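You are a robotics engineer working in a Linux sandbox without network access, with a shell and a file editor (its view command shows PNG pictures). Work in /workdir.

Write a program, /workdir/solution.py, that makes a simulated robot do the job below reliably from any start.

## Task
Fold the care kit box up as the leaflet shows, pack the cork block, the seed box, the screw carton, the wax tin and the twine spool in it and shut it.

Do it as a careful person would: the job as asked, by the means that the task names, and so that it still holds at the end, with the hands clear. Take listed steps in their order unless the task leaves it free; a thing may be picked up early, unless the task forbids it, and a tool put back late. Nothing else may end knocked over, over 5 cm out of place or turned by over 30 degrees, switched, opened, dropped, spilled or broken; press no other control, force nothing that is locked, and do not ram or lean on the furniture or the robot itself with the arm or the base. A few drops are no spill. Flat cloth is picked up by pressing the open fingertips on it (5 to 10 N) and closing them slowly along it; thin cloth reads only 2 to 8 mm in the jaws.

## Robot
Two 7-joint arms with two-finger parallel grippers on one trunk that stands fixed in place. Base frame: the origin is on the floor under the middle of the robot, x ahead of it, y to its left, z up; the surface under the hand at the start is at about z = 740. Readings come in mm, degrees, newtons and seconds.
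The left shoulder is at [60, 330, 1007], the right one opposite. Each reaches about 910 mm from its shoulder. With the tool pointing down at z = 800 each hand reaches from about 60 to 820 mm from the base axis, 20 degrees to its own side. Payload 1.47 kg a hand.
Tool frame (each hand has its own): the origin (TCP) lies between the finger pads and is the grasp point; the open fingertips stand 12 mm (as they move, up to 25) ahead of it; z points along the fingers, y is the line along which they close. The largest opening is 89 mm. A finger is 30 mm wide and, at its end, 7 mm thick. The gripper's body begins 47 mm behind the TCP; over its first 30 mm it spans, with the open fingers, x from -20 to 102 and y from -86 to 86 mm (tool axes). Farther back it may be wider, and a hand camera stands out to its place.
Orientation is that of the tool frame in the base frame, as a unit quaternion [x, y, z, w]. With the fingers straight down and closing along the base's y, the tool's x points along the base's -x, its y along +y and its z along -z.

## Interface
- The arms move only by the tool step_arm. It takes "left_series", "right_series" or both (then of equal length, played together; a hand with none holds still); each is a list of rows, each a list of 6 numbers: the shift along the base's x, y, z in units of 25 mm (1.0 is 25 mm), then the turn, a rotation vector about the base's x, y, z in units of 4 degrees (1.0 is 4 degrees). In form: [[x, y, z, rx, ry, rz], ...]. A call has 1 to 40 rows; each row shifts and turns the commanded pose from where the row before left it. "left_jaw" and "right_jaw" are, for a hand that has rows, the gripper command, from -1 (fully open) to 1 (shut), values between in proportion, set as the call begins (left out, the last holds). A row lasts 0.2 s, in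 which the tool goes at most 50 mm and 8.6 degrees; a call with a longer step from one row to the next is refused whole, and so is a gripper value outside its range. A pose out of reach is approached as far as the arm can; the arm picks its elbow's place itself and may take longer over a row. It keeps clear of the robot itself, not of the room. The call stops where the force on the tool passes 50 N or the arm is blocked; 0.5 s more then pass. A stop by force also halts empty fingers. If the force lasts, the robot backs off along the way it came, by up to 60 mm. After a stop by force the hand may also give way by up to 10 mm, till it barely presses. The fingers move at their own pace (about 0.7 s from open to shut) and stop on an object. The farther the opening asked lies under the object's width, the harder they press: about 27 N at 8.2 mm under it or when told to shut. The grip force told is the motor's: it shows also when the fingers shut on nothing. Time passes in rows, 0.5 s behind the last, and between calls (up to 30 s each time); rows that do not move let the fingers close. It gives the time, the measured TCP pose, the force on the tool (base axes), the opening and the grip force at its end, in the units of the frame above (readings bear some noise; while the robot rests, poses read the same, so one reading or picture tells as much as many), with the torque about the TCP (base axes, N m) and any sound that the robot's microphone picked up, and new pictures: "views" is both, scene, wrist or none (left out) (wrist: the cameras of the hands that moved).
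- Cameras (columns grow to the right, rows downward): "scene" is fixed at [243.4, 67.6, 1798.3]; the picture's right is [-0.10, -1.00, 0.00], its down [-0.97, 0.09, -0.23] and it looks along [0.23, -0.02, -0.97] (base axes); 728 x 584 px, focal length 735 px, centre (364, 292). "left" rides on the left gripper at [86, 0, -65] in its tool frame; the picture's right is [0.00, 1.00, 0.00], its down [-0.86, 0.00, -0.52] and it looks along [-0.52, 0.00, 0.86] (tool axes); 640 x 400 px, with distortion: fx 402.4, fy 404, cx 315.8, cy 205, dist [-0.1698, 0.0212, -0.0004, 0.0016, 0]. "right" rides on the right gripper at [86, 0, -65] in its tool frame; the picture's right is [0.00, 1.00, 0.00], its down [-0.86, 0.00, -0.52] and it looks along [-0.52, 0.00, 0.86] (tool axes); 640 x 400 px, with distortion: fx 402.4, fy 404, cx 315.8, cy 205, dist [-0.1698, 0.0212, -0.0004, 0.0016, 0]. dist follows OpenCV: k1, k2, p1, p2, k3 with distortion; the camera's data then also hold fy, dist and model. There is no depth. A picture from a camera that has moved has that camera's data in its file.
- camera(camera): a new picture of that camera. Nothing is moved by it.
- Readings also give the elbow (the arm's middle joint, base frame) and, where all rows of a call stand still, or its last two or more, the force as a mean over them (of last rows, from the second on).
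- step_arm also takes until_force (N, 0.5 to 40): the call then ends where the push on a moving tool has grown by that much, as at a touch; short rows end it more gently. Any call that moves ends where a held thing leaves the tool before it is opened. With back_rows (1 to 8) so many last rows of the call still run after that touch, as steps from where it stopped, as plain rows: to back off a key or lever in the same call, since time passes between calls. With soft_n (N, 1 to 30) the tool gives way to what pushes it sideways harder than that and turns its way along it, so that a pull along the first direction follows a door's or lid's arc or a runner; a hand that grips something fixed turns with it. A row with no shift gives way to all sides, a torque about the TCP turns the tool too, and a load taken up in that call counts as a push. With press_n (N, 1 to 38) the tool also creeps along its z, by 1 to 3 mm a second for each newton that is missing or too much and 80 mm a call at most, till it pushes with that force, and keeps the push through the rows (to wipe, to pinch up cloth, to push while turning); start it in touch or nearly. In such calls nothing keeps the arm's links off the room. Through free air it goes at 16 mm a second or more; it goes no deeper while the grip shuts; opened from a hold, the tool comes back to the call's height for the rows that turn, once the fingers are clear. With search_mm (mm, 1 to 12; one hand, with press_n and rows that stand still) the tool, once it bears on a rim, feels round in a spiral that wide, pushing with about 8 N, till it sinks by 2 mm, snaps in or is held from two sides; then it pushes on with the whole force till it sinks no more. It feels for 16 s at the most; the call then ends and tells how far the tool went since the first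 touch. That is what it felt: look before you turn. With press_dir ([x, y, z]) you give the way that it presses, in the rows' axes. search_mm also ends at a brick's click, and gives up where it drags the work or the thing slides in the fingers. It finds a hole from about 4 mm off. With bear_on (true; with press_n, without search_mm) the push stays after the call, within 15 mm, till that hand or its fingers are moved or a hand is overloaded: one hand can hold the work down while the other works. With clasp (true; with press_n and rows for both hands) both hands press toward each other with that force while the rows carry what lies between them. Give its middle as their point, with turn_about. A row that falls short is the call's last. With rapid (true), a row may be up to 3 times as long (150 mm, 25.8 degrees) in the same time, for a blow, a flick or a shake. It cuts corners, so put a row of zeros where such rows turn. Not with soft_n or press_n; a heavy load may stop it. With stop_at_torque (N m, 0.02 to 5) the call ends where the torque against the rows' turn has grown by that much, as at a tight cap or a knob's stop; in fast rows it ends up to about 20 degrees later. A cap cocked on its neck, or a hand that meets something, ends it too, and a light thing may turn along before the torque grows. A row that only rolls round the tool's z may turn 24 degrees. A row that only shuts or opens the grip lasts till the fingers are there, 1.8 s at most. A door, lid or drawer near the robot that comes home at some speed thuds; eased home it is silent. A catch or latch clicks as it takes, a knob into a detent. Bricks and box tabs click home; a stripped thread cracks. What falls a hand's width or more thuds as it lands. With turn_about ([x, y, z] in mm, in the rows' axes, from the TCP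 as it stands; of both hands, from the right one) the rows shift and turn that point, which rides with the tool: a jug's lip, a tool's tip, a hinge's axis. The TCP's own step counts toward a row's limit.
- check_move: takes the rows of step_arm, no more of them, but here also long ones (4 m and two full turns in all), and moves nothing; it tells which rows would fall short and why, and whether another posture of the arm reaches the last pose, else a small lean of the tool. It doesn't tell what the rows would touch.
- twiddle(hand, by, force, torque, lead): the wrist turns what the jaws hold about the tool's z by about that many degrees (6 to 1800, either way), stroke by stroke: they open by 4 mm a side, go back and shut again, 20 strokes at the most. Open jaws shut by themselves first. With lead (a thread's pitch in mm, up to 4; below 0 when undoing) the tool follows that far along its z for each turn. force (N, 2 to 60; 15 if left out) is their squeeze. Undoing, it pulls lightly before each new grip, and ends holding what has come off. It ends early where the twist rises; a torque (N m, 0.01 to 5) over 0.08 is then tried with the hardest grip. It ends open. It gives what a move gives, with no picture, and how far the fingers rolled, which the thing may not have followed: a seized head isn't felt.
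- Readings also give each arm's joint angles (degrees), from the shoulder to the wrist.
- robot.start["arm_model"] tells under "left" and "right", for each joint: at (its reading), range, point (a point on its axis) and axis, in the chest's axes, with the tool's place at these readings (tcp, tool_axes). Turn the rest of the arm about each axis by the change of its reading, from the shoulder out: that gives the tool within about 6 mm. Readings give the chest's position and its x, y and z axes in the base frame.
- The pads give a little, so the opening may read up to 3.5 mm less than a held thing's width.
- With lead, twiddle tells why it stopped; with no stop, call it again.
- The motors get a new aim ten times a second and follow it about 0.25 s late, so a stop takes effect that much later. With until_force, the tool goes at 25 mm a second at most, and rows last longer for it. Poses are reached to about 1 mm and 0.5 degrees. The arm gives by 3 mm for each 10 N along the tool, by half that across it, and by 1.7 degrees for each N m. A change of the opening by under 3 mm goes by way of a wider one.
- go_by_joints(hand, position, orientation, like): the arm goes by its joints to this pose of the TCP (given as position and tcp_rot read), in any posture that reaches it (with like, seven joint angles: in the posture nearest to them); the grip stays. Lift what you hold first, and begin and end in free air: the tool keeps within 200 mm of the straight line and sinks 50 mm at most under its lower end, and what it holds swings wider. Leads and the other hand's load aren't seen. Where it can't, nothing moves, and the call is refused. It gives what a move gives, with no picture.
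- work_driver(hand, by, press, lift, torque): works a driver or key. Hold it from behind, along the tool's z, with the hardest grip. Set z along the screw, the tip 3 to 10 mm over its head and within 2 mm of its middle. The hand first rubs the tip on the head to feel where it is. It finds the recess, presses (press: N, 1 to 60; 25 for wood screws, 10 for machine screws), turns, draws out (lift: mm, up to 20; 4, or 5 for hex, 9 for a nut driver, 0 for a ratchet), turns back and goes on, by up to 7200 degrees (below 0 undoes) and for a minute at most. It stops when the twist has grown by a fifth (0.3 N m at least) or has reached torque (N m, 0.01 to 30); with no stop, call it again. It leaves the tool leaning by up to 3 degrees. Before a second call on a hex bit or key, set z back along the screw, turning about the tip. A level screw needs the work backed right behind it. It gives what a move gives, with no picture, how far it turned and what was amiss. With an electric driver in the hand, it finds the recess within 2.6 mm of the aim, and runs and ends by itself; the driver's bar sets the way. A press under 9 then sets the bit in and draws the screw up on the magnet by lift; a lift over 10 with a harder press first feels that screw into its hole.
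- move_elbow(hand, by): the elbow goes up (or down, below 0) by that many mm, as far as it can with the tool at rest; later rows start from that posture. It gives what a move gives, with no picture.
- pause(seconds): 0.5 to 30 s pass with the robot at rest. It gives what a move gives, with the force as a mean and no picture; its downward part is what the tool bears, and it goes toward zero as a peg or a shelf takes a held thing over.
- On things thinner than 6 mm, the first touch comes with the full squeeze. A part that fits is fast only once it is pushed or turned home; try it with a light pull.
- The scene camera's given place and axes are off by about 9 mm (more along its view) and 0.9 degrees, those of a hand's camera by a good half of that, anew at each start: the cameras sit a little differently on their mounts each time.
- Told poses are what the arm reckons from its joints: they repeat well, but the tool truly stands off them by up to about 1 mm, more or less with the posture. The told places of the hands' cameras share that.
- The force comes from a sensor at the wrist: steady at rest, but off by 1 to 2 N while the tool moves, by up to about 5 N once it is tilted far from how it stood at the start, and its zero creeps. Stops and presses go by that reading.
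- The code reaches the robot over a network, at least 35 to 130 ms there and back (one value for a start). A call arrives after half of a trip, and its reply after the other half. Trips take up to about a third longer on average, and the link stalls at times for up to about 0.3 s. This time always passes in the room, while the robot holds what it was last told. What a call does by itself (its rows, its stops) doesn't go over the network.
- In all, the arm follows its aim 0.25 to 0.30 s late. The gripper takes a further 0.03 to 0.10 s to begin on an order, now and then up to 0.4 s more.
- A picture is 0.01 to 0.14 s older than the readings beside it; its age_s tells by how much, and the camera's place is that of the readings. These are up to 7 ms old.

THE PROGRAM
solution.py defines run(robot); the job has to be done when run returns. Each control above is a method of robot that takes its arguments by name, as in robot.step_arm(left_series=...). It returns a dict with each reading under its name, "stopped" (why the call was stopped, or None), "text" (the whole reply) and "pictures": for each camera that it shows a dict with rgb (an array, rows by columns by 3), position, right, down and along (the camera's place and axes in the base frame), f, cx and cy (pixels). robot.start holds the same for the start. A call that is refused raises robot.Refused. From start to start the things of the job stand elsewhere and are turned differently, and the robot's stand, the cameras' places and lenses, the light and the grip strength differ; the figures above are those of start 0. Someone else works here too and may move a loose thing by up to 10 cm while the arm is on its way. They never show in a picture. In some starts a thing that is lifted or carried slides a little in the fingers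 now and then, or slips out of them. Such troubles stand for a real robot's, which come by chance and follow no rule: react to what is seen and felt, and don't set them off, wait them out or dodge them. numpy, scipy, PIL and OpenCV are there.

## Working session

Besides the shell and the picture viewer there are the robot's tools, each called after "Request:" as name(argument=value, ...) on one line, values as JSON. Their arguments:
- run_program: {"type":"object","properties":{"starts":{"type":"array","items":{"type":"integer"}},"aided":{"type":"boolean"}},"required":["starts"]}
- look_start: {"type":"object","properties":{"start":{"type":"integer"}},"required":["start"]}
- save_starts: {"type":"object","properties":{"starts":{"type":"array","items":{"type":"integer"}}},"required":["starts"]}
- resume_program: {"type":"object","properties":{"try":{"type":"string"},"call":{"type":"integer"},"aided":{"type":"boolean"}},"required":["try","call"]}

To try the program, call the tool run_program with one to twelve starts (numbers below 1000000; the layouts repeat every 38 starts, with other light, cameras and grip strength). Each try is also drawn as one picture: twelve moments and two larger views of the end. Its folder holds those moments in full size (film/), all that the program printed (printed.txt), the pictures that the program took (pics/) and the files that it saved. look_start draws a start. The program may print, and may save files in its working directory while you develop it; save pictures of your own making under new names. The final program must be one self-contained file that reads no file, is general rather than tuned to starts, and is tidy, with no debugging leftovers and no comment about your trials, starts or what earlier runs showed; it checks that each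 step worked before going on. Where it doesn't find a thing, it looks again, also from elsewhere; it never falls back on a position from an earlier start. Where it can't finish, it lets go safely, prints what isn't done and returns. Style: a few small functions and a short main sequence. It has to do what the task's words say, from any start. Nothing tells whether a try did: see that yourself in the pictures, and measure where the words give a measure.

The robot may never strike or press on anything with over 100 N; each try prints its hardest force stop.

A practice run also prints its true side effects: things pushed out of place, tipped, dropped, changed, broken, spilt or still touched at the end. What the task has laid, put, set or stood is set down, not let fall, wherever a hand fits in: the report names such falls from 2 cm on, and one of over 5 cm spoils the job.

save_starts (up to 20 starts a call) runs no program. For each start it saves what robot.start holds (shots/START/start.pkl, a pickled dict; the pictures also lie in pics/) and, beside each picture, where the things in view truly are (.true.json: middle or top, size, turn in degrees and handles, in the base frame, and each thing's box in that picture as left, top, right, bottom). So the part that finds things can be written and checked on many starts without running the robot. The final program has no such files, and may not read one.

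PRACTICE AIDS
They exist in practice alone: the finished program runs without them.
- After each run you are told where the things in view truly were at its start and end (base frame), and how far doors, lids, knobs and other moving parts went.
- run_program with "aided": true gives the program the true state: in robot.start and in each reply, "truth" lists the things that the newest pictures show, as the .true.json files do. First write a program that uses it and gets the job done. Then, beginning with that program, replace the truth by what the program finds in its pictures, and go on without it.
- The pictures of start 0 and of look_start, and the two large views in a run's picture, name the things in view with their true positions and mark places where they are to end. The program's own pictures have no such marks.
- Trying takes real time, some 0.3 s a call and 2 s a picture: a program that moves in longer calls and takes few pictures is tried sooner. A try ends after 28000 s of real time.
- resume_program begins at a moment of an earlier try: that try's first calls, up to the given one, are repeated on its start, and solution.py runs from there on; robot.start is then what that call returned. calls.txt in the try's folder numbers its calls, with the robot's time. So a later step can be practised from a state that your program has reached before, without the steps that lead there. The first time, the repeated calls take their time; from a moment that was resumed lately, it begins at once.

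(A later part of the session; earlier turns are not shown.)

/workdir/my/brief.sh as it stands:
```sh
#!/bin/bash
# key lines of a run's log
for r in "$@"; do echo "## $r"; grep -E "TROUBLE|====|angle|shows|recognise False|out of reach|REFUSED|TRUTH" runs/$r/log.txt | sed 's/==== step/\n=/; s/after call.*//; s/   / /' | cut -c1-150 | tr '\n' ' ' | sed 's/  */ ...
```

Request:
run_program(starts=[0,3,1,5], aided=true)

```text
start 0: the program ran to its end; ended at 467 s after 286 calls; force stops 2, the hardest at 50 N; side effects: none; picture: runs/052_start0/film.png
truly, at the start (base frame, mm): care kit box middle [555.0, -219.0, 741.0], turned -88.0 degrees; cork block middle [543.0, 144.0, 763.0], turned -122.0 degrees; care kit box inside top [557.0, -219.0, 743.0], turned -88.0 degrees; seed box middle [644.0, 132.0, 762.0], turned -121.0 degrees; screw carton middle [587.0, 54.0, 765.0], turned -130.0 degrees; wax tin middle [496.0, 235.0, 763.0], turned -125.0 degrees; twine spool middle [441.0, 156.0, 767.0], turned -125.0 degrees; care kit box wall top middle [435.0, -224.0, 741.0], turned to -0.0 degrees (shut 90.0, open 0.0); care kit box inner wall middle [410.0, -225.0, 741.0], turned to 0.0 degrees (shut 90.0, open 0.0); care kit box front wall middle [460.0, -223.0, 741.0], turned to -0.0 degrees (shut 90.0, open 0.0); care kit box left front ear middle [453.0, -100.0, 741.0], turned to -0.0 degrees (shut 90.0, open 0.0); care kit box left side middle [550.0, -96.0, 741.0], turned to 0.0 degrees (shut 90.0, open 0.0); care kit box right front ear middle [463.0, -346.0, 741.0], turned to -0.0 degrees (shut 90.0, open 0.0); goods board middle [541.0, 145.0, 746.0], turned -125.0 degrees; care kit box right side middle [560.0, -342.0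, 741.0], turned to 0.0 degrees (shut 90.0, open 0.0); care kit box back wall middle [651.0, -215.0, 741.0], turned to -0.0 degrees (shut 90.0, open 0.0)
truly, at the end (base frame, mm): care kit box middle [400.0, -171.0, 742.0], turned -91.0 degrees; care kit box inside top [402.0, -171.0, 743.0], turned -91.0 degrees; seed box middle [654.0, 98.0, 762.0], turned -123.0 degrees; screw carton middle [594.0, 23.0, 765.0], turned -132.0 degrees; wax tin middle [510.0, 208.0, 763.0], turned -127.0 degrees; twine spool middle [452.0, 131.0, 767.0], turned -127.0 degrees; care kit box right lid wing middle [588.0, -271.0, 758.0], turned to 88.6 degrees (shut 90.0, open 0.0); care kit box left lid wing middle [590.0, -60.0, 742.0], turned to 0.1 degrees (shut 90.0, open 0.0); care kit box lid middle [586.0, -173.0, 741.0], turned to 0.1 degrees (shut 90.0, open 0.0); care kit box right back ear middle [472.0, -250.0, 764.0], turned to 83.7 degrees (shut 90.0, open 0.0); care kit box lid flap middle [667.0, -174.0, 754.0], turned to 46.0 degrees (shut 90.0, open 0.0); care kit box back wall middle [496.0, -172.0, 742.0], turned to -0.2 degrees (shut 90.0, open 0.0); care kit box left back ear middle [474.0, -94.0, 764.0], turned to 84.2 degrees (shut 90.0, open 0.0); goods board middle [551.0, 118.0, 746.0], turned -126.0 degrees; care kit box right side middle [399.0, -273.0, 763.0], turned to 88.6 degrees (shut 90.0, open 0.0); care kit box left side middle [401.0, -69.0, 763.0], turned to 88.6 degrees (shut 90.0, open 0.0)
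truly, parts that move: care kit box wall top turns from 90 (shut) to 0 (open) degrees: -0 at the start, -0 to 129.3 on the way, 80.7 at the end; care kit box inner wall turns from 90 (shut) to 0 (open) degrees: 0 at the start, 0 to 109.3 on the way, 98.2 at the end; care kit box front wall turns from 90 (shut) to 0 (open) degrees: -0 at the start, -0 to 89.9 on the way, 89.4 at the end; care kit box left front ear turns from 90 (shut) to 0 (open) degrees: -0 at the start, -27.9 to 149.9 on the way, 89.5 at the end; care kit box left side turns from 90 (shut) to 0 (open) degrees: 0 at the start, -0.1 to 146.4 on the way, 88.6 at the end; care kit box right front ear turns from 90 (shut) to 0 (open) degrees: -0 at the start, -22.5 to 144.9 on the way, 89.5 at the end; care kit box right side turns from 90 (shut) to 0 (open) degrees: 0 at the start, 0 to 144.1 on the way, 88.6 at the end; care kit box back wall turns from 90 (shut) to 0 (open) degrees: -0 at the start, -0.6 to 0.4 on the way, -0.2 at the end
Stopped: stopped in row 5 (left hand): the force on the tool passed its limit at 50 N (the readings are from after the stop); the commanded pose is now the measured one. Not done: folding the left wing; raising the back wall; packing the cork block; packing the seed box; packing the screw carton; packing the wax tin; packing the twine spool; shutting the lid.

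start 3: the program ran to its end; ended at 694 s after 410 calls; force stops 0; side effects: none; picture: runs/052_start3/film.png
truly, at the start (base frame, mm): care kit box middle [530.0, -230.0, 741.0], turned -90.0 degrees; cork block middle [557.0, 103.0, 763.0], turned 179.0 degrees; care kit box inside top [531.0, -230.0, 743.0], turned -90.0 degrees; seed box middle [599.0, 10.0, 762.0], turned -180.0 degrees; screw carton middle [504.0, 19.0, 765.0], turned 171.0 degrees; wax tin middle [611.0, 190.0, 763.0], turned 176.0 degrees; twine spool middle [516.0, 196.0, 767.0], turned 176.0 degrees; goods board middle [558.0, 105.0, 746.0], turned 176.0 degrees; care kit box wall top middle [409.0, -231.0, 741.0], turned to -0.0 degrees (shut 90.0, open 0.0); care kit box front wall middle [434.0, -231.0, 741.0], turned to -0.0 degrees (shut 90.0, open 0.0); care kit box inner wall middle [385.0, -232.0, 741.0], turned to -0.0 degrees (shut 90.0, open 0.0); care kit box left front ear middle [431.0, -108.0, 741.0], turned to -0.0 degrees (shut 90.0, open 0.0); care kit box left side middle [529.0, -107.0, 741.0], turned to 0.0 degrees (shut 90.0, open 0.0); care kit box right front ear middle [433.0, -354.0, 741.0], turned to -0.0 degrees (shut 90.0, open 0.0); care kit box right side middle [531.0, -354.0, 741.0], turned to 0.0 degrees (shut 90.0, open 0.0); care kit box back wall middle [626.0, -230.0, 741.0], turned to -0.0 degrees (shut 90.0, open 0.0)
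truly, at the end (base frame, mm): care kit box middle [471.0, -188.0, 741.0], turned -89.0 degrees; cork block middle [448.0, -131.0, 754.0], turned -179.0 degrees; care kit box inside top [472.0, -188.0, 743.0], turned -89.0 degrees; seed box middle [452.0, -242.0, 753.0], turned -178.0 degrees; screw carton middle [447.0, -187.0, 756.0], turned -178.0 degrees; wax tin middle [511.0, -200.0, 754.0], turned 137.0 degrees; twine spool middle [516.0, 196.0, 767.0], turned 176.0 degrees; purple t-shirt middle [515.0, -576.0, 766.0], its own corners (two of the hem, then the upper outer ends) [[427.0, -529.0, 742.0], [543.0, -647.0, 742.0], [562.0, -625.0, 756.0], [493.0, -502.0, 741.0]], the middle of its top edge [622.0, -641.0, 748.0], 20% lying open; goods board middle [558.0, 105.0, 746.0], turned 176.0 degrees; care kit box right lid wing middle [615.0, -284.0, 833.0], turned to 88.4 degrees (shut 90.0, open 0.0); care kit box right side middle [472.0, -290.0, 763.0], turned to 88.8 degrees (shut 90.0, open 0.0); care kit box right back ear middle [545.0, -265.0, 763.0], turned to 84.2 degrees (shut 90.0, open 0.0); care kit box left lid wing middle [613.0, -89.0, 833.0], turned to 86.7 degrees (shut 90.0, open 0.0); care kit box left side middle [470.0, -86.0, 763.0], turned to 88.8 degrees (shut 90.0, open 0.0); care kit box wall top middle [400.0, -189.0, 785.0], turned to 84.9 degrees (shut 90.0, open 0.0); care kit box lid middle [624.0, -186.0, 820.0], turned to 8.4 degrees (shut 90.0, open 0.0)
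truly, parts that move: care kit box wall top turns from 90 (shut) to 0 (open) degrees: -0 at the start, -0 to 129.7 on the way, 84.9 at the end; care kit box front wall turns from 90 (shut) to 0 (open) degrees: -0 at the start, -0 to 90.5 on the way, 89.3 at the end; care kit box inner wall turns from 90 (shut) to 0 (open) degrees: -0 at the start, -0 to 108.7 on the way, 94.1 at the end; care kit box left front ear turns from 90 (shut) to 0 (open) degrees: -0 at the start, -25.4 to 145.1 on the way, 89.5 at the end; care kit box left side turns from 90 (shut) to 0 (open) degrees: 0 at the start, -0.1 to 145.2 on the way, 88.8 at the end; care kit box right front ear turns from 90 (shut) to 0 (open) degrees: -0 at the start, -22 to 151.2 on the way, 89.5 at the end; care kit box right side turns from 90 (shut) to 0 (open) degrees: 0 at the start, 0 to 143.9 on the way, 88.8 at the end; care kit box back wall turns from 90 (shut) to 0 (open) degrees: -0 at the start, -0.2 to 40.5 on the way, 39.4 at the end
Stopped: the twine spool doesn't show from close by. Not done: packing the twine spool; shutting the lid.

start 1: the program ran to its end; ended at 720 s after 366 calls; force stops 0; side effects: none; picture: runs/052_start1/film.png
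truly, at the start (base frame, mm): care kit box middle [579.0, -211.0, 741.0], turned -83.0 degrees; cork block middle [547.0, 215.0, 763.0], turned 16.0 degrees; care kit box inside top [581.0, -210.0, 743.0], turned -83.0 degrees; seed box middle [480.0, 292.0, 762.0], turned 17.0 degrees; screw carton middle [574.0, 312.0, 765.0], turned 8.0 degrees; wax tin middle [521.0, 117.0, 763.0], turned 13.0 degrees; twine spool middle [614.0, 138.0, 767.0], turned 13.0 degrees; goods board middle [548.0, 213.0, 746.0], turned 13.0 degrees; care kit box left front ear middle [467.0, -100.0, 741.0], turned to -0.0 degrees (shut 90.0, open 0.0); care kit box inner wall middle [435.0, -228.0, 741.0], turned to 0.0 degrees (shut 90.0, open 0.0); care kit box wall top middle [459.0, -225.0, 741.0], turned to -0.0 degrees (shut 90.0, open 0.0); care kit box front wall middle [484.0, -222.0, 741.0], turned to -0.0 degrees (shut 90.0, open 0.0); care kit leaflet middle [821.0, 191.0, 873.0], turned -99.0 degrees; care kit box left side middle [564.0, -88.0, 741.0], turned to 0.0 degrees (shut 90.0, open 0.0); care kit box right front ear middle [496.0, -344.0, 741.0], turned to -0.0 degrees (shut 90.0, open 0.0); care kit box left back ear middle [659.0, -77.0, 741.0], turned to 0.0 degrees (shut 90.0, open 0.0)
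truly, at the end (base frame, mm): care kit box middle [469.0, -140.0, 741.0], turned -90.0 degrees; cork block middle [444.0, -83.0, 754.0], turned 0.0 degrees; care kit box inside top [471.0, -140.0, 743.0], turned -90.0 degrees; seed box middle [446.0, -195.0, 753.0], turned 0.0 degrees; screw carton middle [444.0, -139.0, 756.0], turned -1.0 degrees; wax tin middle [508.0, -154.0, 754.0], turned -17.0 degrees; twine spool middle [510.0, -87.0, 758.0], turned -27.0 degrees; care kit box right lid wing middle [471.0, -238.0, 767.0], turned to 87.4 degrees (shut 90.0, open 0.0); care kit box right side middle [468.0, -242.0, 763.0], turned to 89.2 degrees (shut 90.0, open 0.0); care kit box right back ear middle [539.0, -218.0, 763.0], turned to 89.5 degrees (shut 90.0, open 0.0); care kit box lid middle [474.0, -141.0, 783.0], turned to 91.4 degrees (shut 90.0, open 0.0); care kit box wall top middle [398.0, -140.0, 785.0], turned to 85.3 degrees (shut 90.0, open 0.0); care kit box lid flap middle [405.0, -140.0, 764.0], turned to 88.8 degrees (shut 90.0, open 0.0); care kit box inner wall middle [402.0, -140.0, 764.0], turned to 93.7 degrees (shut 90.0, open 0.0); care kit box back wall middle [543.0, -141.0, 763.0], turned to 89.8 degrees (shut 90.0, open 0.0); care kit box front wall middle [395.0, -140.0, 763.0], turned to 89.3 degrees (shut 90.0, open 0.0)
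truly, parts that move: care kit box left front ear turns from 90 (shut) to 0 (open) degrees: -0 at the start, -24.5 to 147.5 on the way, 89.5 at the end; care kit box inner wall turns from 90 (shut) to 0 (open) degrees: 0 at the start, 0 to 108.6 on the way, 93.7 at the end; care kit box wall top turns from 90 (shut) to 0 (open) degrees: -0 at the start, -0 to 127.7 on the way, 85.3 at the end; care kit box front wall turns from 90 (shut) to 0 (open) degrees: -0 at the start, -0 to 90.5 on the way, 89.3 at the end; care kit box left side turns from 90 (shut) to 0 (open) degrees: 0 at the start, -0.2 to 144.8 on the way, 88.8 at the end; care kit box right front ear turns from 90 (shut) to 0 (open) degrees: -0 at the start, -16.8 to 149.1 on the way, 89.5 at the end; care kit box left back ear turns from 90 (shut) to 0 (open) degrees: 0 at the start, -24.4 to 150.3 on the way, 89.5 at the end; care kit box right side turns from 90 (shut) to 0 (open) degrees: 0 at the start, 0 to 142.1 on the way, 89.2 at the end
The box is folded, packed and shut.

start 5: the program ran to its end; ended at 708 s after 374 calls; force stops 0; side effects: none; picture: runs/052_start5/film.png
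truly, at the start (base frame, mm): care kit box middle [447.0, -149.0, 741.0], turned -103.0 degrees; cork block middle [489.0, 184.0, 763.0], turned 35.0 degrees; care kit box inside top [449.0, -150.0, 743.0], turned -103.0 degrees; seed box middle [401.0, 234.0, 762.0], turned 36.0 degrees; screw carton middle [483.0, 284.0, 765.0], turned 27.0 degrees; wax tin middle [497.0, 82.0, 763.0], turned 32.0 degrees; twine spool middle [578.0, 133.0, 767.0], turned 32.0 degrees; care kit box lid middle [629.0, -192.0, 741.0], turned to -0.0 degrees (shut 90.0, open 0.0); care kit box right lid wing middle [606.0, -303.0, 741.0], turned to 0.0 degrees (shut 90.0, open 0.0); care kit box back wall middle [541.0, -171.0, 741.0], turned to -0.0 degrees (shut 90.0, open 0.0); care kit box right back ear middle [512.0, -291.0, 741.0], turned to 0.0 degrees (shut 90.0, open 0.0); care kit box lid flap middle [713.0, -212.0, 741.0], turned to 0.0 degrees (shut 90.0, open 0.0); care kit box left lid wing middle [657.0, -82.0, 741.0], turned to 0.0 degrees (shut 90.0, open 0.0); care kit box right side middle [419.0, -269.0, 741.0], turned to 0.0 degrees (shut 90.0, open 0.0); care kit box left back ear middle [568.0, -51.0, 741.0], turned to 0.0 degrees (shut 90.0, open 0.0); goods board middle [491.0, 182.0, 746.0], turned 32.0 degrees
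truly, at the end (base frame, mm): care kit box middle [470.0, -140.0, 741.0], turned -90.0 degrees; cork block middle [447.0, -83.0, 754.0], turned 0.0 degrees; care kit box inside top [472.0, -140.0, 743.0], turned -90.0 degrees; seed box middle [450.0, -196.0, 753.0], turned 1.0 degrees; screw carton middle [447.0, -139.0, 756.0], turned 1.0 degrees; wax tin middle [510.0, -152.0, 754.0], turned 3.0 degrees; twine spool middle [511.0, -86.0, 758.0], turned 3.0 degrees; care kit box right lid wing middle [473.0, -238.0, 766.0], turned to 87.4 degrees (shut 90.0, open 0.0); care kit box right side middle [471.0, -242.0, 763.0], turned to 89.3 degrees (shut 90.0, open 0.0); care kit box right back ear middle [541.0, -217.0, 763.0], turned to 89.6 degrees (shut 90.0, open 0.0); care kit box lid middle [475.0, -140.0, 782.0], turned to 92.0 degrees (shut 90.0, open 0.0); care kit box wall top middle [399.0, -140.0, 785.0], turned to 85.3 degrees (shut 90.0, open 0.0); care kit box inner wall middle [403.0, -140.0, 764.0], turned to 93.7 degrees (shut 90.0, open 0.0); care kit box lid flap middle [407.0, -140.0, 762.0], turned to 88.2 degrees (shut 90.0, open 0.0); care kit box front wall middle [396.0, -140.0, 763.0], turned to 89.3 degrees (shut 90.0, open 0.0); care kit box back wall middle [544.0, -140.0, 763.0], turned to 90.0 degrees (shut 90.0, open 0.0)
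truly, parts that move: care kit box lid turns from 90 (shut) to 0 (open) degrees: -0 at the start, -0.1 to 92 on the way, 92 at the end; care kit box right lid wing turns from 90 (shut) to 0 (open) degrees: 0 at the start, -0.1 to 150 on the way, 87.4 at the end; care kit box back wall turns from 90 (shut) to 0 (open) degrees: -0 at the start, -1 to 90.6 on the way, 90 at the end; care kit box right back ear turns from 90 (shut) to 0 (open) degrees: 0 at the start, -20.5 to 149.4 on the way, 89.6 at the end; care kit box lid flap turns from 90 (shut) to 0 (open) degrees: 0 at the start, 0 to 120.3 on the way, 88.2 at the end; care kit box left lid wing turns from 90 (shut) to 0 (open) degrees: 0 at the start, -0.2 to 150.1 on the way, 87 at the end; care kit box right side turns from 90 (shut) to 0 (open) degrees: 0 at the start, 0 to 143.4 on the way, 89.3 at the end; care kit box left back ear turns from 90 (shut) to 0 (open) degrees: 0 at the start, -24.4 to 151.2 on the way, 85.9 at the end
The box is folded, packed and shut.
```

```bash
cd /workdir; my/brief.sh 052_start{0,3,1,5}; grep -A42 "step 9" runs/052_start0/log.txt | cut -c1-170; grep -A24 "step 15" runs/052_start3/log.txt | cut -c1-170
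```

```text
## 052_start0

0 finding the flat box
1 folding the right side shows True 20/20 angle 81
2 folding the left side recognise False err [ 0.3 0.1 -0.1] agree 0.35 was off [ 0.3 0.1 -0.1] recognise False err [ 0.3 0.1 -0.1] agree 0.14 was off [ 0.3 0.1 -0.1] recognise False err [ 0.2 -1.5 0.1] agree 0.36 was off [ 0.2 -1.5 0.1] recognise False err [-0.8 -1.5 0.1] agree 0.39 was off [-0.8 -1.5 0.1] recognise False err [-0.8 -1.5 0.1] agree 0.45 was off [-0.8 -1.5 0.1] TROUBLE Trouble('the box is not to be seen') locate<confirm<pin<fold_side recognise False err [-0.8 -1.5 0.1] agree 0.37 was off [-0.8 -1.5 0.1] recognise False err [-0.9 -0.8 0.1] agree 0.35 was off [-0.9 -0.8 0.1] recognise False err [-0.9 -0.8 0.1] agree 0.37 was off [-0.9 -0.8 0.1] shows True 20/20 recognise False err [-1.2 -1. 0.1] agree 0.28 was off [-1.2 -1. 0.1] recognise False err [-1.2 -1. 0.1] agree 0.30 was off [-1.2 -1. 0.1] angle 83
3 folding the left ears recognise False err [ 1.1 -1.1 0. ] agree 0.27 was off [ 1.1 -1.1 0. ] recognise False err [ 1.1 -1.1 0. ] agree 0.50 was off [ 1.1 -1.1 0. ] recognise False err [-0.3 -1.3 0. ] agree 0.27 was off [-0.3 -1.3 0. ] recognise False err [-0.3 -1.3 0. ] agree 0.30 was off [-0.3 -1.3 0. ] recognise False err [-0.5 -1.6 0. ] agree 0.27 was off [-0.5 -1.6 0. ] recognise False err [-0.5 -1.6 0. ] agree 0.25 was off [-0.5 -1.6 0. ] shows True 5/5 shows True 5/5
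4 folding the right ears shows True 5/5 shows True 5/5
5 creasing the front wall shows False 5/17
6 locking the front wall shows True 26/26
7 folding the right wing shows True 18/18 angle 86
8 folding the flap shows True 16/16 angle 47
9 folding the left wing shows True 18/18 angle 66 TROUBLE Trouble("the wing doesn't stay up") fold_wing shows True 18/18 TROUBLE Trouble('stopped in row 5 (left hand): the force on the tool passed its limit at 50 N (the readings are from after the stop); the commanded po shows True 18/18 TROUBLE Trouble('stopped in row 5 (left hand): the force on the tool passed its limit at 50 N (the readings are from after the stop); the commanded po 
## 052_start3

0 finding the flat box
1 folding the right side shows True 20/20 angle 82
2 folding the left side shows True 20/20 angle 84
3 folding the left ears shows True 5/5 shows True 5/5
4 folding the right ears shows True 5/5 shows True 5/5
5 creasing the front wall shows False 5/17
6 locking the front wall shows True 26/26
7 folding the right wing shows True 18/18 angle 86
8 folding the flap shows True 16/16 angle 7 TROUBLE Trouble("the flap doesn't stay up") fold_flap shows True 16/16 angle 47
9 folding the left wing shows True 18/18 angle 84
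10 raising the back wall shows False 1/5
11 packing the cork block
12 packing the seed box
13 packing the screw carton
14 packing the wax tin
15 packing the twine spool TROUBLE Trouble("the twine spool doesn't show from close by") aim<pick<pack TROUBLE Trouble("the twine spool doesn't show from close by") aim<pick<pack TROUBLE Trouble("the twine spool doesn't show from close by") aim<pick<pack 
## 052_start1

0 finding the flat box
1 folding the right side shows True 20/20 angle 81
2 folding the left side shows True 20/20 angle 82
3 folding the left ears shows True 5/5 shows True 5/5
4 folding the right ears shows True 5/5 shows True 5/5
5 creasing the front wall shows False 5/17
6 locking the front wall shows True 24/26
7 folding the right wing shows True 18/18 angle 84
8 folding the flap shows True 16/16 angle 48
9 folding the left wing shows True 18/18 angle 86
10 raising the back wall shows False 1/5
11 packing the cork block
12 packing the seed box TROUBLE Trouble('the seed box has left the hand') carry<put<pack
13 packing the screw carton
14 packing the wax tin
15 packing the twine spool
16 shutting the lid angle 92 shows True 26/26 
## 052_start5

0 finding the flat box
1 folding the right side shows True 20/20 angle 81
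2 folding the left side shows True 20/20 angle 83
3 folding the left ears shows True 5/5 shows True 5/5
4 folding the right ears shows True 5/5 shows True 5/5
5 creasing the front wall shows False 5/17
6 locking the front wall TROUBLE Trouble("the right hand doesn't hold the box down") bear_on<bear_on<raise_front_wall<lock_front_wall TROUBLE Trouble('the box has been moved') confirm<pin<raise_front_wall<lock_front_wall shows True 26/26
7 folding the right wing shows True 18/18 angle 84
8 folding the flap shows True 16/16 angle 47
9 folding the left wing shows True 18/18 angle 85
10 raising the back wall shows False 1/5
11 packing the cork block
12 packing the seed box
13 packing the screw carton
14 packing the wax tin
15 packing the twine spool
16 shutting the lid angle 95 shows True 26/26 
==== step 9 folding the left wing after call 236 t 380.3 03:12:37
237 t382 ease_off<pin<fold_wing L [178.6  51.    4.1] F[ 0.6  1.  -0.2] g0.0
238 t386 pin<fold_wing L [150.8 134.6 146.6] F[ 0.6  1.3 -0.2] g0.0 R [179.8 -48.4  66.6] F[-0.1  0.7  0. ] g0.0
239 t387 locate<confirm<pin L [150.3 135.4 146.4] F[ 0.4  1.  -0.4] g0.0
240 look<locate<confirm PIC left box 399.0 -171.0 -1.0 rlw=89 lf=46 rbe=84 llw=1 lbe=84 rs=89 ls=89
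   recognise True err [ 0.2 -0.5  0.3] agree 0.79 was off [-0.1  0.6 -0.2]
241 t388 pin<fold_wing R [180.3 -47.8   8.6] F[-0.3  0.5  0.2] g0.0
242 t390 press<bear_on<bear_on R [179.  -47.1   2.4] F[-9.3 -5.4 40.6] g0.0
243 t392 locate<confirm<pin L [150.6 134.6 144.8] F[ 0.5  1.1 -0.4] g0.0
244 look<locate<confirm PIC left box 399.0 -171.0 -1.0 rlw=89 lf=46 rbe=84 llw=1 lbe=84 rs=89 ls=89
   recognise True err [-0.5 -0.7  0.3] agree 0.79 was off [ 0.2 -0.5  0.3]
   shows True 18/18
245 t394 pry_up<fold_panel<fold_wing L [200.2 150.2  12.6] F[-1.1  2.3  9.8] g0.0
246 t396 pry_up<fold_panel<fold_wing L [200.3 150.3  12.6] F[-8.2  5.8 29. ] g0.0
247 t400 press<pry_up<fold_panel L [196.1 110.8  17. ] F[ 0.1  1.4 -0.4] g0.0
248 t401 fold_panel<fold_wing L [196.3  96.1  25.3] F[ 0.4  0.9 -0.4] g0.0
249 t403 fold_panel<fold_wing L [198.3 150.5  12.8] F[-5.8  4.7 13.3] g0.0
250 t411 fold_panel<fold_wing L [197.3  87.5   4.7] F[ 0.7  1.2 -0.3] g0.0
251 t413 fold_panel<fold_wing L [198.  132.4  66.9] F[ 0.7  0.9 -0.4] g0.0
252 t415 locate<fold_wing L [149.8 135.7 145.6] F[ 0.5  1.4 -0.3] g0.0
253 look<locate<fold_wing PIC left box 399.0 -171.0 -1.0 rlw=89 lf=46 rbe=84 llw=1 lbe=84 rs=89 ls=89
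   recognise True err [ 1.  -1.   0.3] agree 0.74 was off [-0.5 -0.7  0.3]
   angle 66
TROUBLE Trouble("the wing doesn't stay up") fold_wing
254 t416 let_go<let_go L [148.6 135.7 145.4] F[ 0.5  1.1 -0.3] g0.0
255 t417 ease_off<let_go<let_go R [179.9 -47.7  10.1] F[-0.1  0.6 -0.2] g0.0
256 t419 let_go<let_go R [178.3 -45.8 145.5] F[-0.   0.7 -0.1] g0.0
257 t421 pin<fold_wing L [149.  134.9 146.7] F[ 0.4  1.4 -0.6] g0.0 R [179.3 -47.9  66.9] F[-0.   0.5  0. ] g0.0
258 t422 locate<confirm<pin L [150.  134.9 145.3] F[ 0.4  1.3 -0.5] g0.0
259 look<locate<confirm PIC left box 399.0 -171.0 -1.0 rlw=89 lf=46 rbe=84 llw=1 lbe=84 rs=89 ls=89
   recognise True err [ 0.7 -0.5  0.2] agree 0.74 was off [ 1.  -1.   0.3]
260 t423 pin<fold_wing R [180.8 -48.1   8.1] F[-0.   0.7  0.2] g0.0
261 t426 press<bear_on<bear_on R [178.8 -48.    2.4] F[-10.   -5.   39.7] g0.0
262 t427 locate<confirm<pin L [150.8 135.6 144.6] F[ 0.6  1.3 -0.4] g0.0
263 look<locate<confirm PIC left box 399.0 -171.0 -1.0 rlw=89 lf=46 rbe=84 llw=1 lbe=84 rs=89 ls=89
   recognise True err [ 0.8 -0.6  0.3] agree 0.76 was off [ 0.7 -0.5  0.2]
   shows True 18/18
264 t429 pry_up<fold_panel<fold_wing L [200.  150.2  12.7] F[0.1 1.9 9.7] g0.0
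265 t431 pry_up<fold_panel<fold_wing L [200.  150.2  12.6] F[-8.   7.1 29.6] g0.0
266 t435 press<pry_up<fold_panel L [195.7 123.8  17.3] F[ 0.8  1.2 -0.3] g0.0
267 t436 fold_panel<fold_wing L [196.  109.5  26.2] F[ 0.7  1.1 -0.6] g0.0
268 t438 fold_panel<fold_wing L [198.2 151.4  12.6] F[0.9 1.4 0.7] g0.0 R [179.4 -48.    3.1] F[-2.3 -0.1  4.5] g0.0 !! stopped in row 5 (left hand): the force on the too
TROUBLE Trouble('stopped in row 5 (left hand): the force on the tool passed its limit at 50 N (the readings are from after the stop); the commanded pose is now the measur
==== step 15 packing the twine spool after call 334 t 605.0 03:16:50
335 t606 pack L [-20.2 189.9 145.8] F[0.1 0.2 0.2] g53.5
336 t607 locate<confirm<pack R [  19.6 -129.2  146. ] F[-0.3  0.5  0.1] g0.0
337 look<locate<confirm PIC right box 471.0 -188.0 1.0 rlw=88 rs=89 rbe=84 ls=89 rfe=90 lfe=90 wt=85 llw=87 l=8
   recognise True err [ 0.1 -0.2  0.2] agree 0.94 was off [ 0.1 -0.1  0.2]
338 t610 pack R [  21.  -279.8  145.9] F[ 0.4  0.6 -0.2] g0.0
339 t612 aim<pick<pack L [ 50.9 383.  146.1] F[0.1 0.1 0.1] g88.5
340 t613 aim<pick<pack L [ 51.3 382.3  99.6] F[0.  0.4 0. ] g88.5
341 look<aim<pick PIC left box 471.0 -188.0 1.0 rlw=88 rs=89 rbe=84 rfe=90 llw=87 ls=89 wt=85
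   spot twine spool False q0.00 err False floor 12.0 true [516.0, 196.0, 767.0] 0
342 t616 look_for<aim<pick L [-34.3 339.1 230.7] F[0.1 0.5 0. ] g88.5
343 look<look_for<aim PIC left box 471.0 -188.0 1.0 rlw=88 rs=89 rbe=84 rfe=90 wt=85 l=8 bw=39
   spot twine spool True q0.83 err [-2.  -0.5  0. ] floor 12.0 true [516.0, 196.0, 767.0] 0
344 t618 aim<pick<pack L [ 51.6 383.  146.3] F[ 0.   0.2 -0.1] g88.5
345 t619 aim<pick<pack L [ 51.  382.6 100.3] F[0.1 0.1 0.4] g88.5
346 look<aim<pick PIC left box 471.0 -188.0 1.0 rlw=88 rs=89 rbe=84 rfe=90 ls=89 llw=87 wt=85
   spot twine spool False q0.00 err False floor 12.0 true [516.0, 196.0, 767.0] 0
347 t621 look_for<aim<pick L [-35.1 338.3 228.9] F[-0.2  0.3 -0.1] g88.5
348 look<look_for<aim PIC left box 471.0 -188.0 1.0 rlw=88 rs=89 rbe=84 rfe=90 wt=85 l=8 bw=39
   spot twine spool True q0.83 err [-2.  -0.5  0. ] floor 12.0 true [516.0, 196.0, 767.0] 0
349 t623 aim<pick<pack L [ 52.1 383.9 146.2] F[ 0.1  0.2 -0.1] g88.5
350 t624 aim<pick<pack L [ 51.1 382.3 100.7] F[0.2 0.3 0. ] g88.5
351 look<aim<pick PIC left box 471.0 -188.0 1.0 rlw=88 rs=89 rbe=84 rfe=90 llw=87 ls=89 wt=85
   spot twine spool False q0.00 err False floor 12.0 true [516.0, 196.0, 767.0] 0
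352 t626 look_for<aim<pick L [-34.5 339.  228.9] F[ 0.2  0.2 -0.5] g88.5
```

```bash
cd /workdir && ls && wc -l src/*.py
```

```text
my
pics
runs
shots
solution.py
src
start0
  261 src/a_rig.py
  185 src/b_view.py
   50 src/c_model.py
   56 src/d_ground.py
  152 src/e_job.py
  241 src/f_fold.py
  108 src/g_goods.py
  107 src/h_pack.py
  127 src/i_shut.py
 1287 total
```

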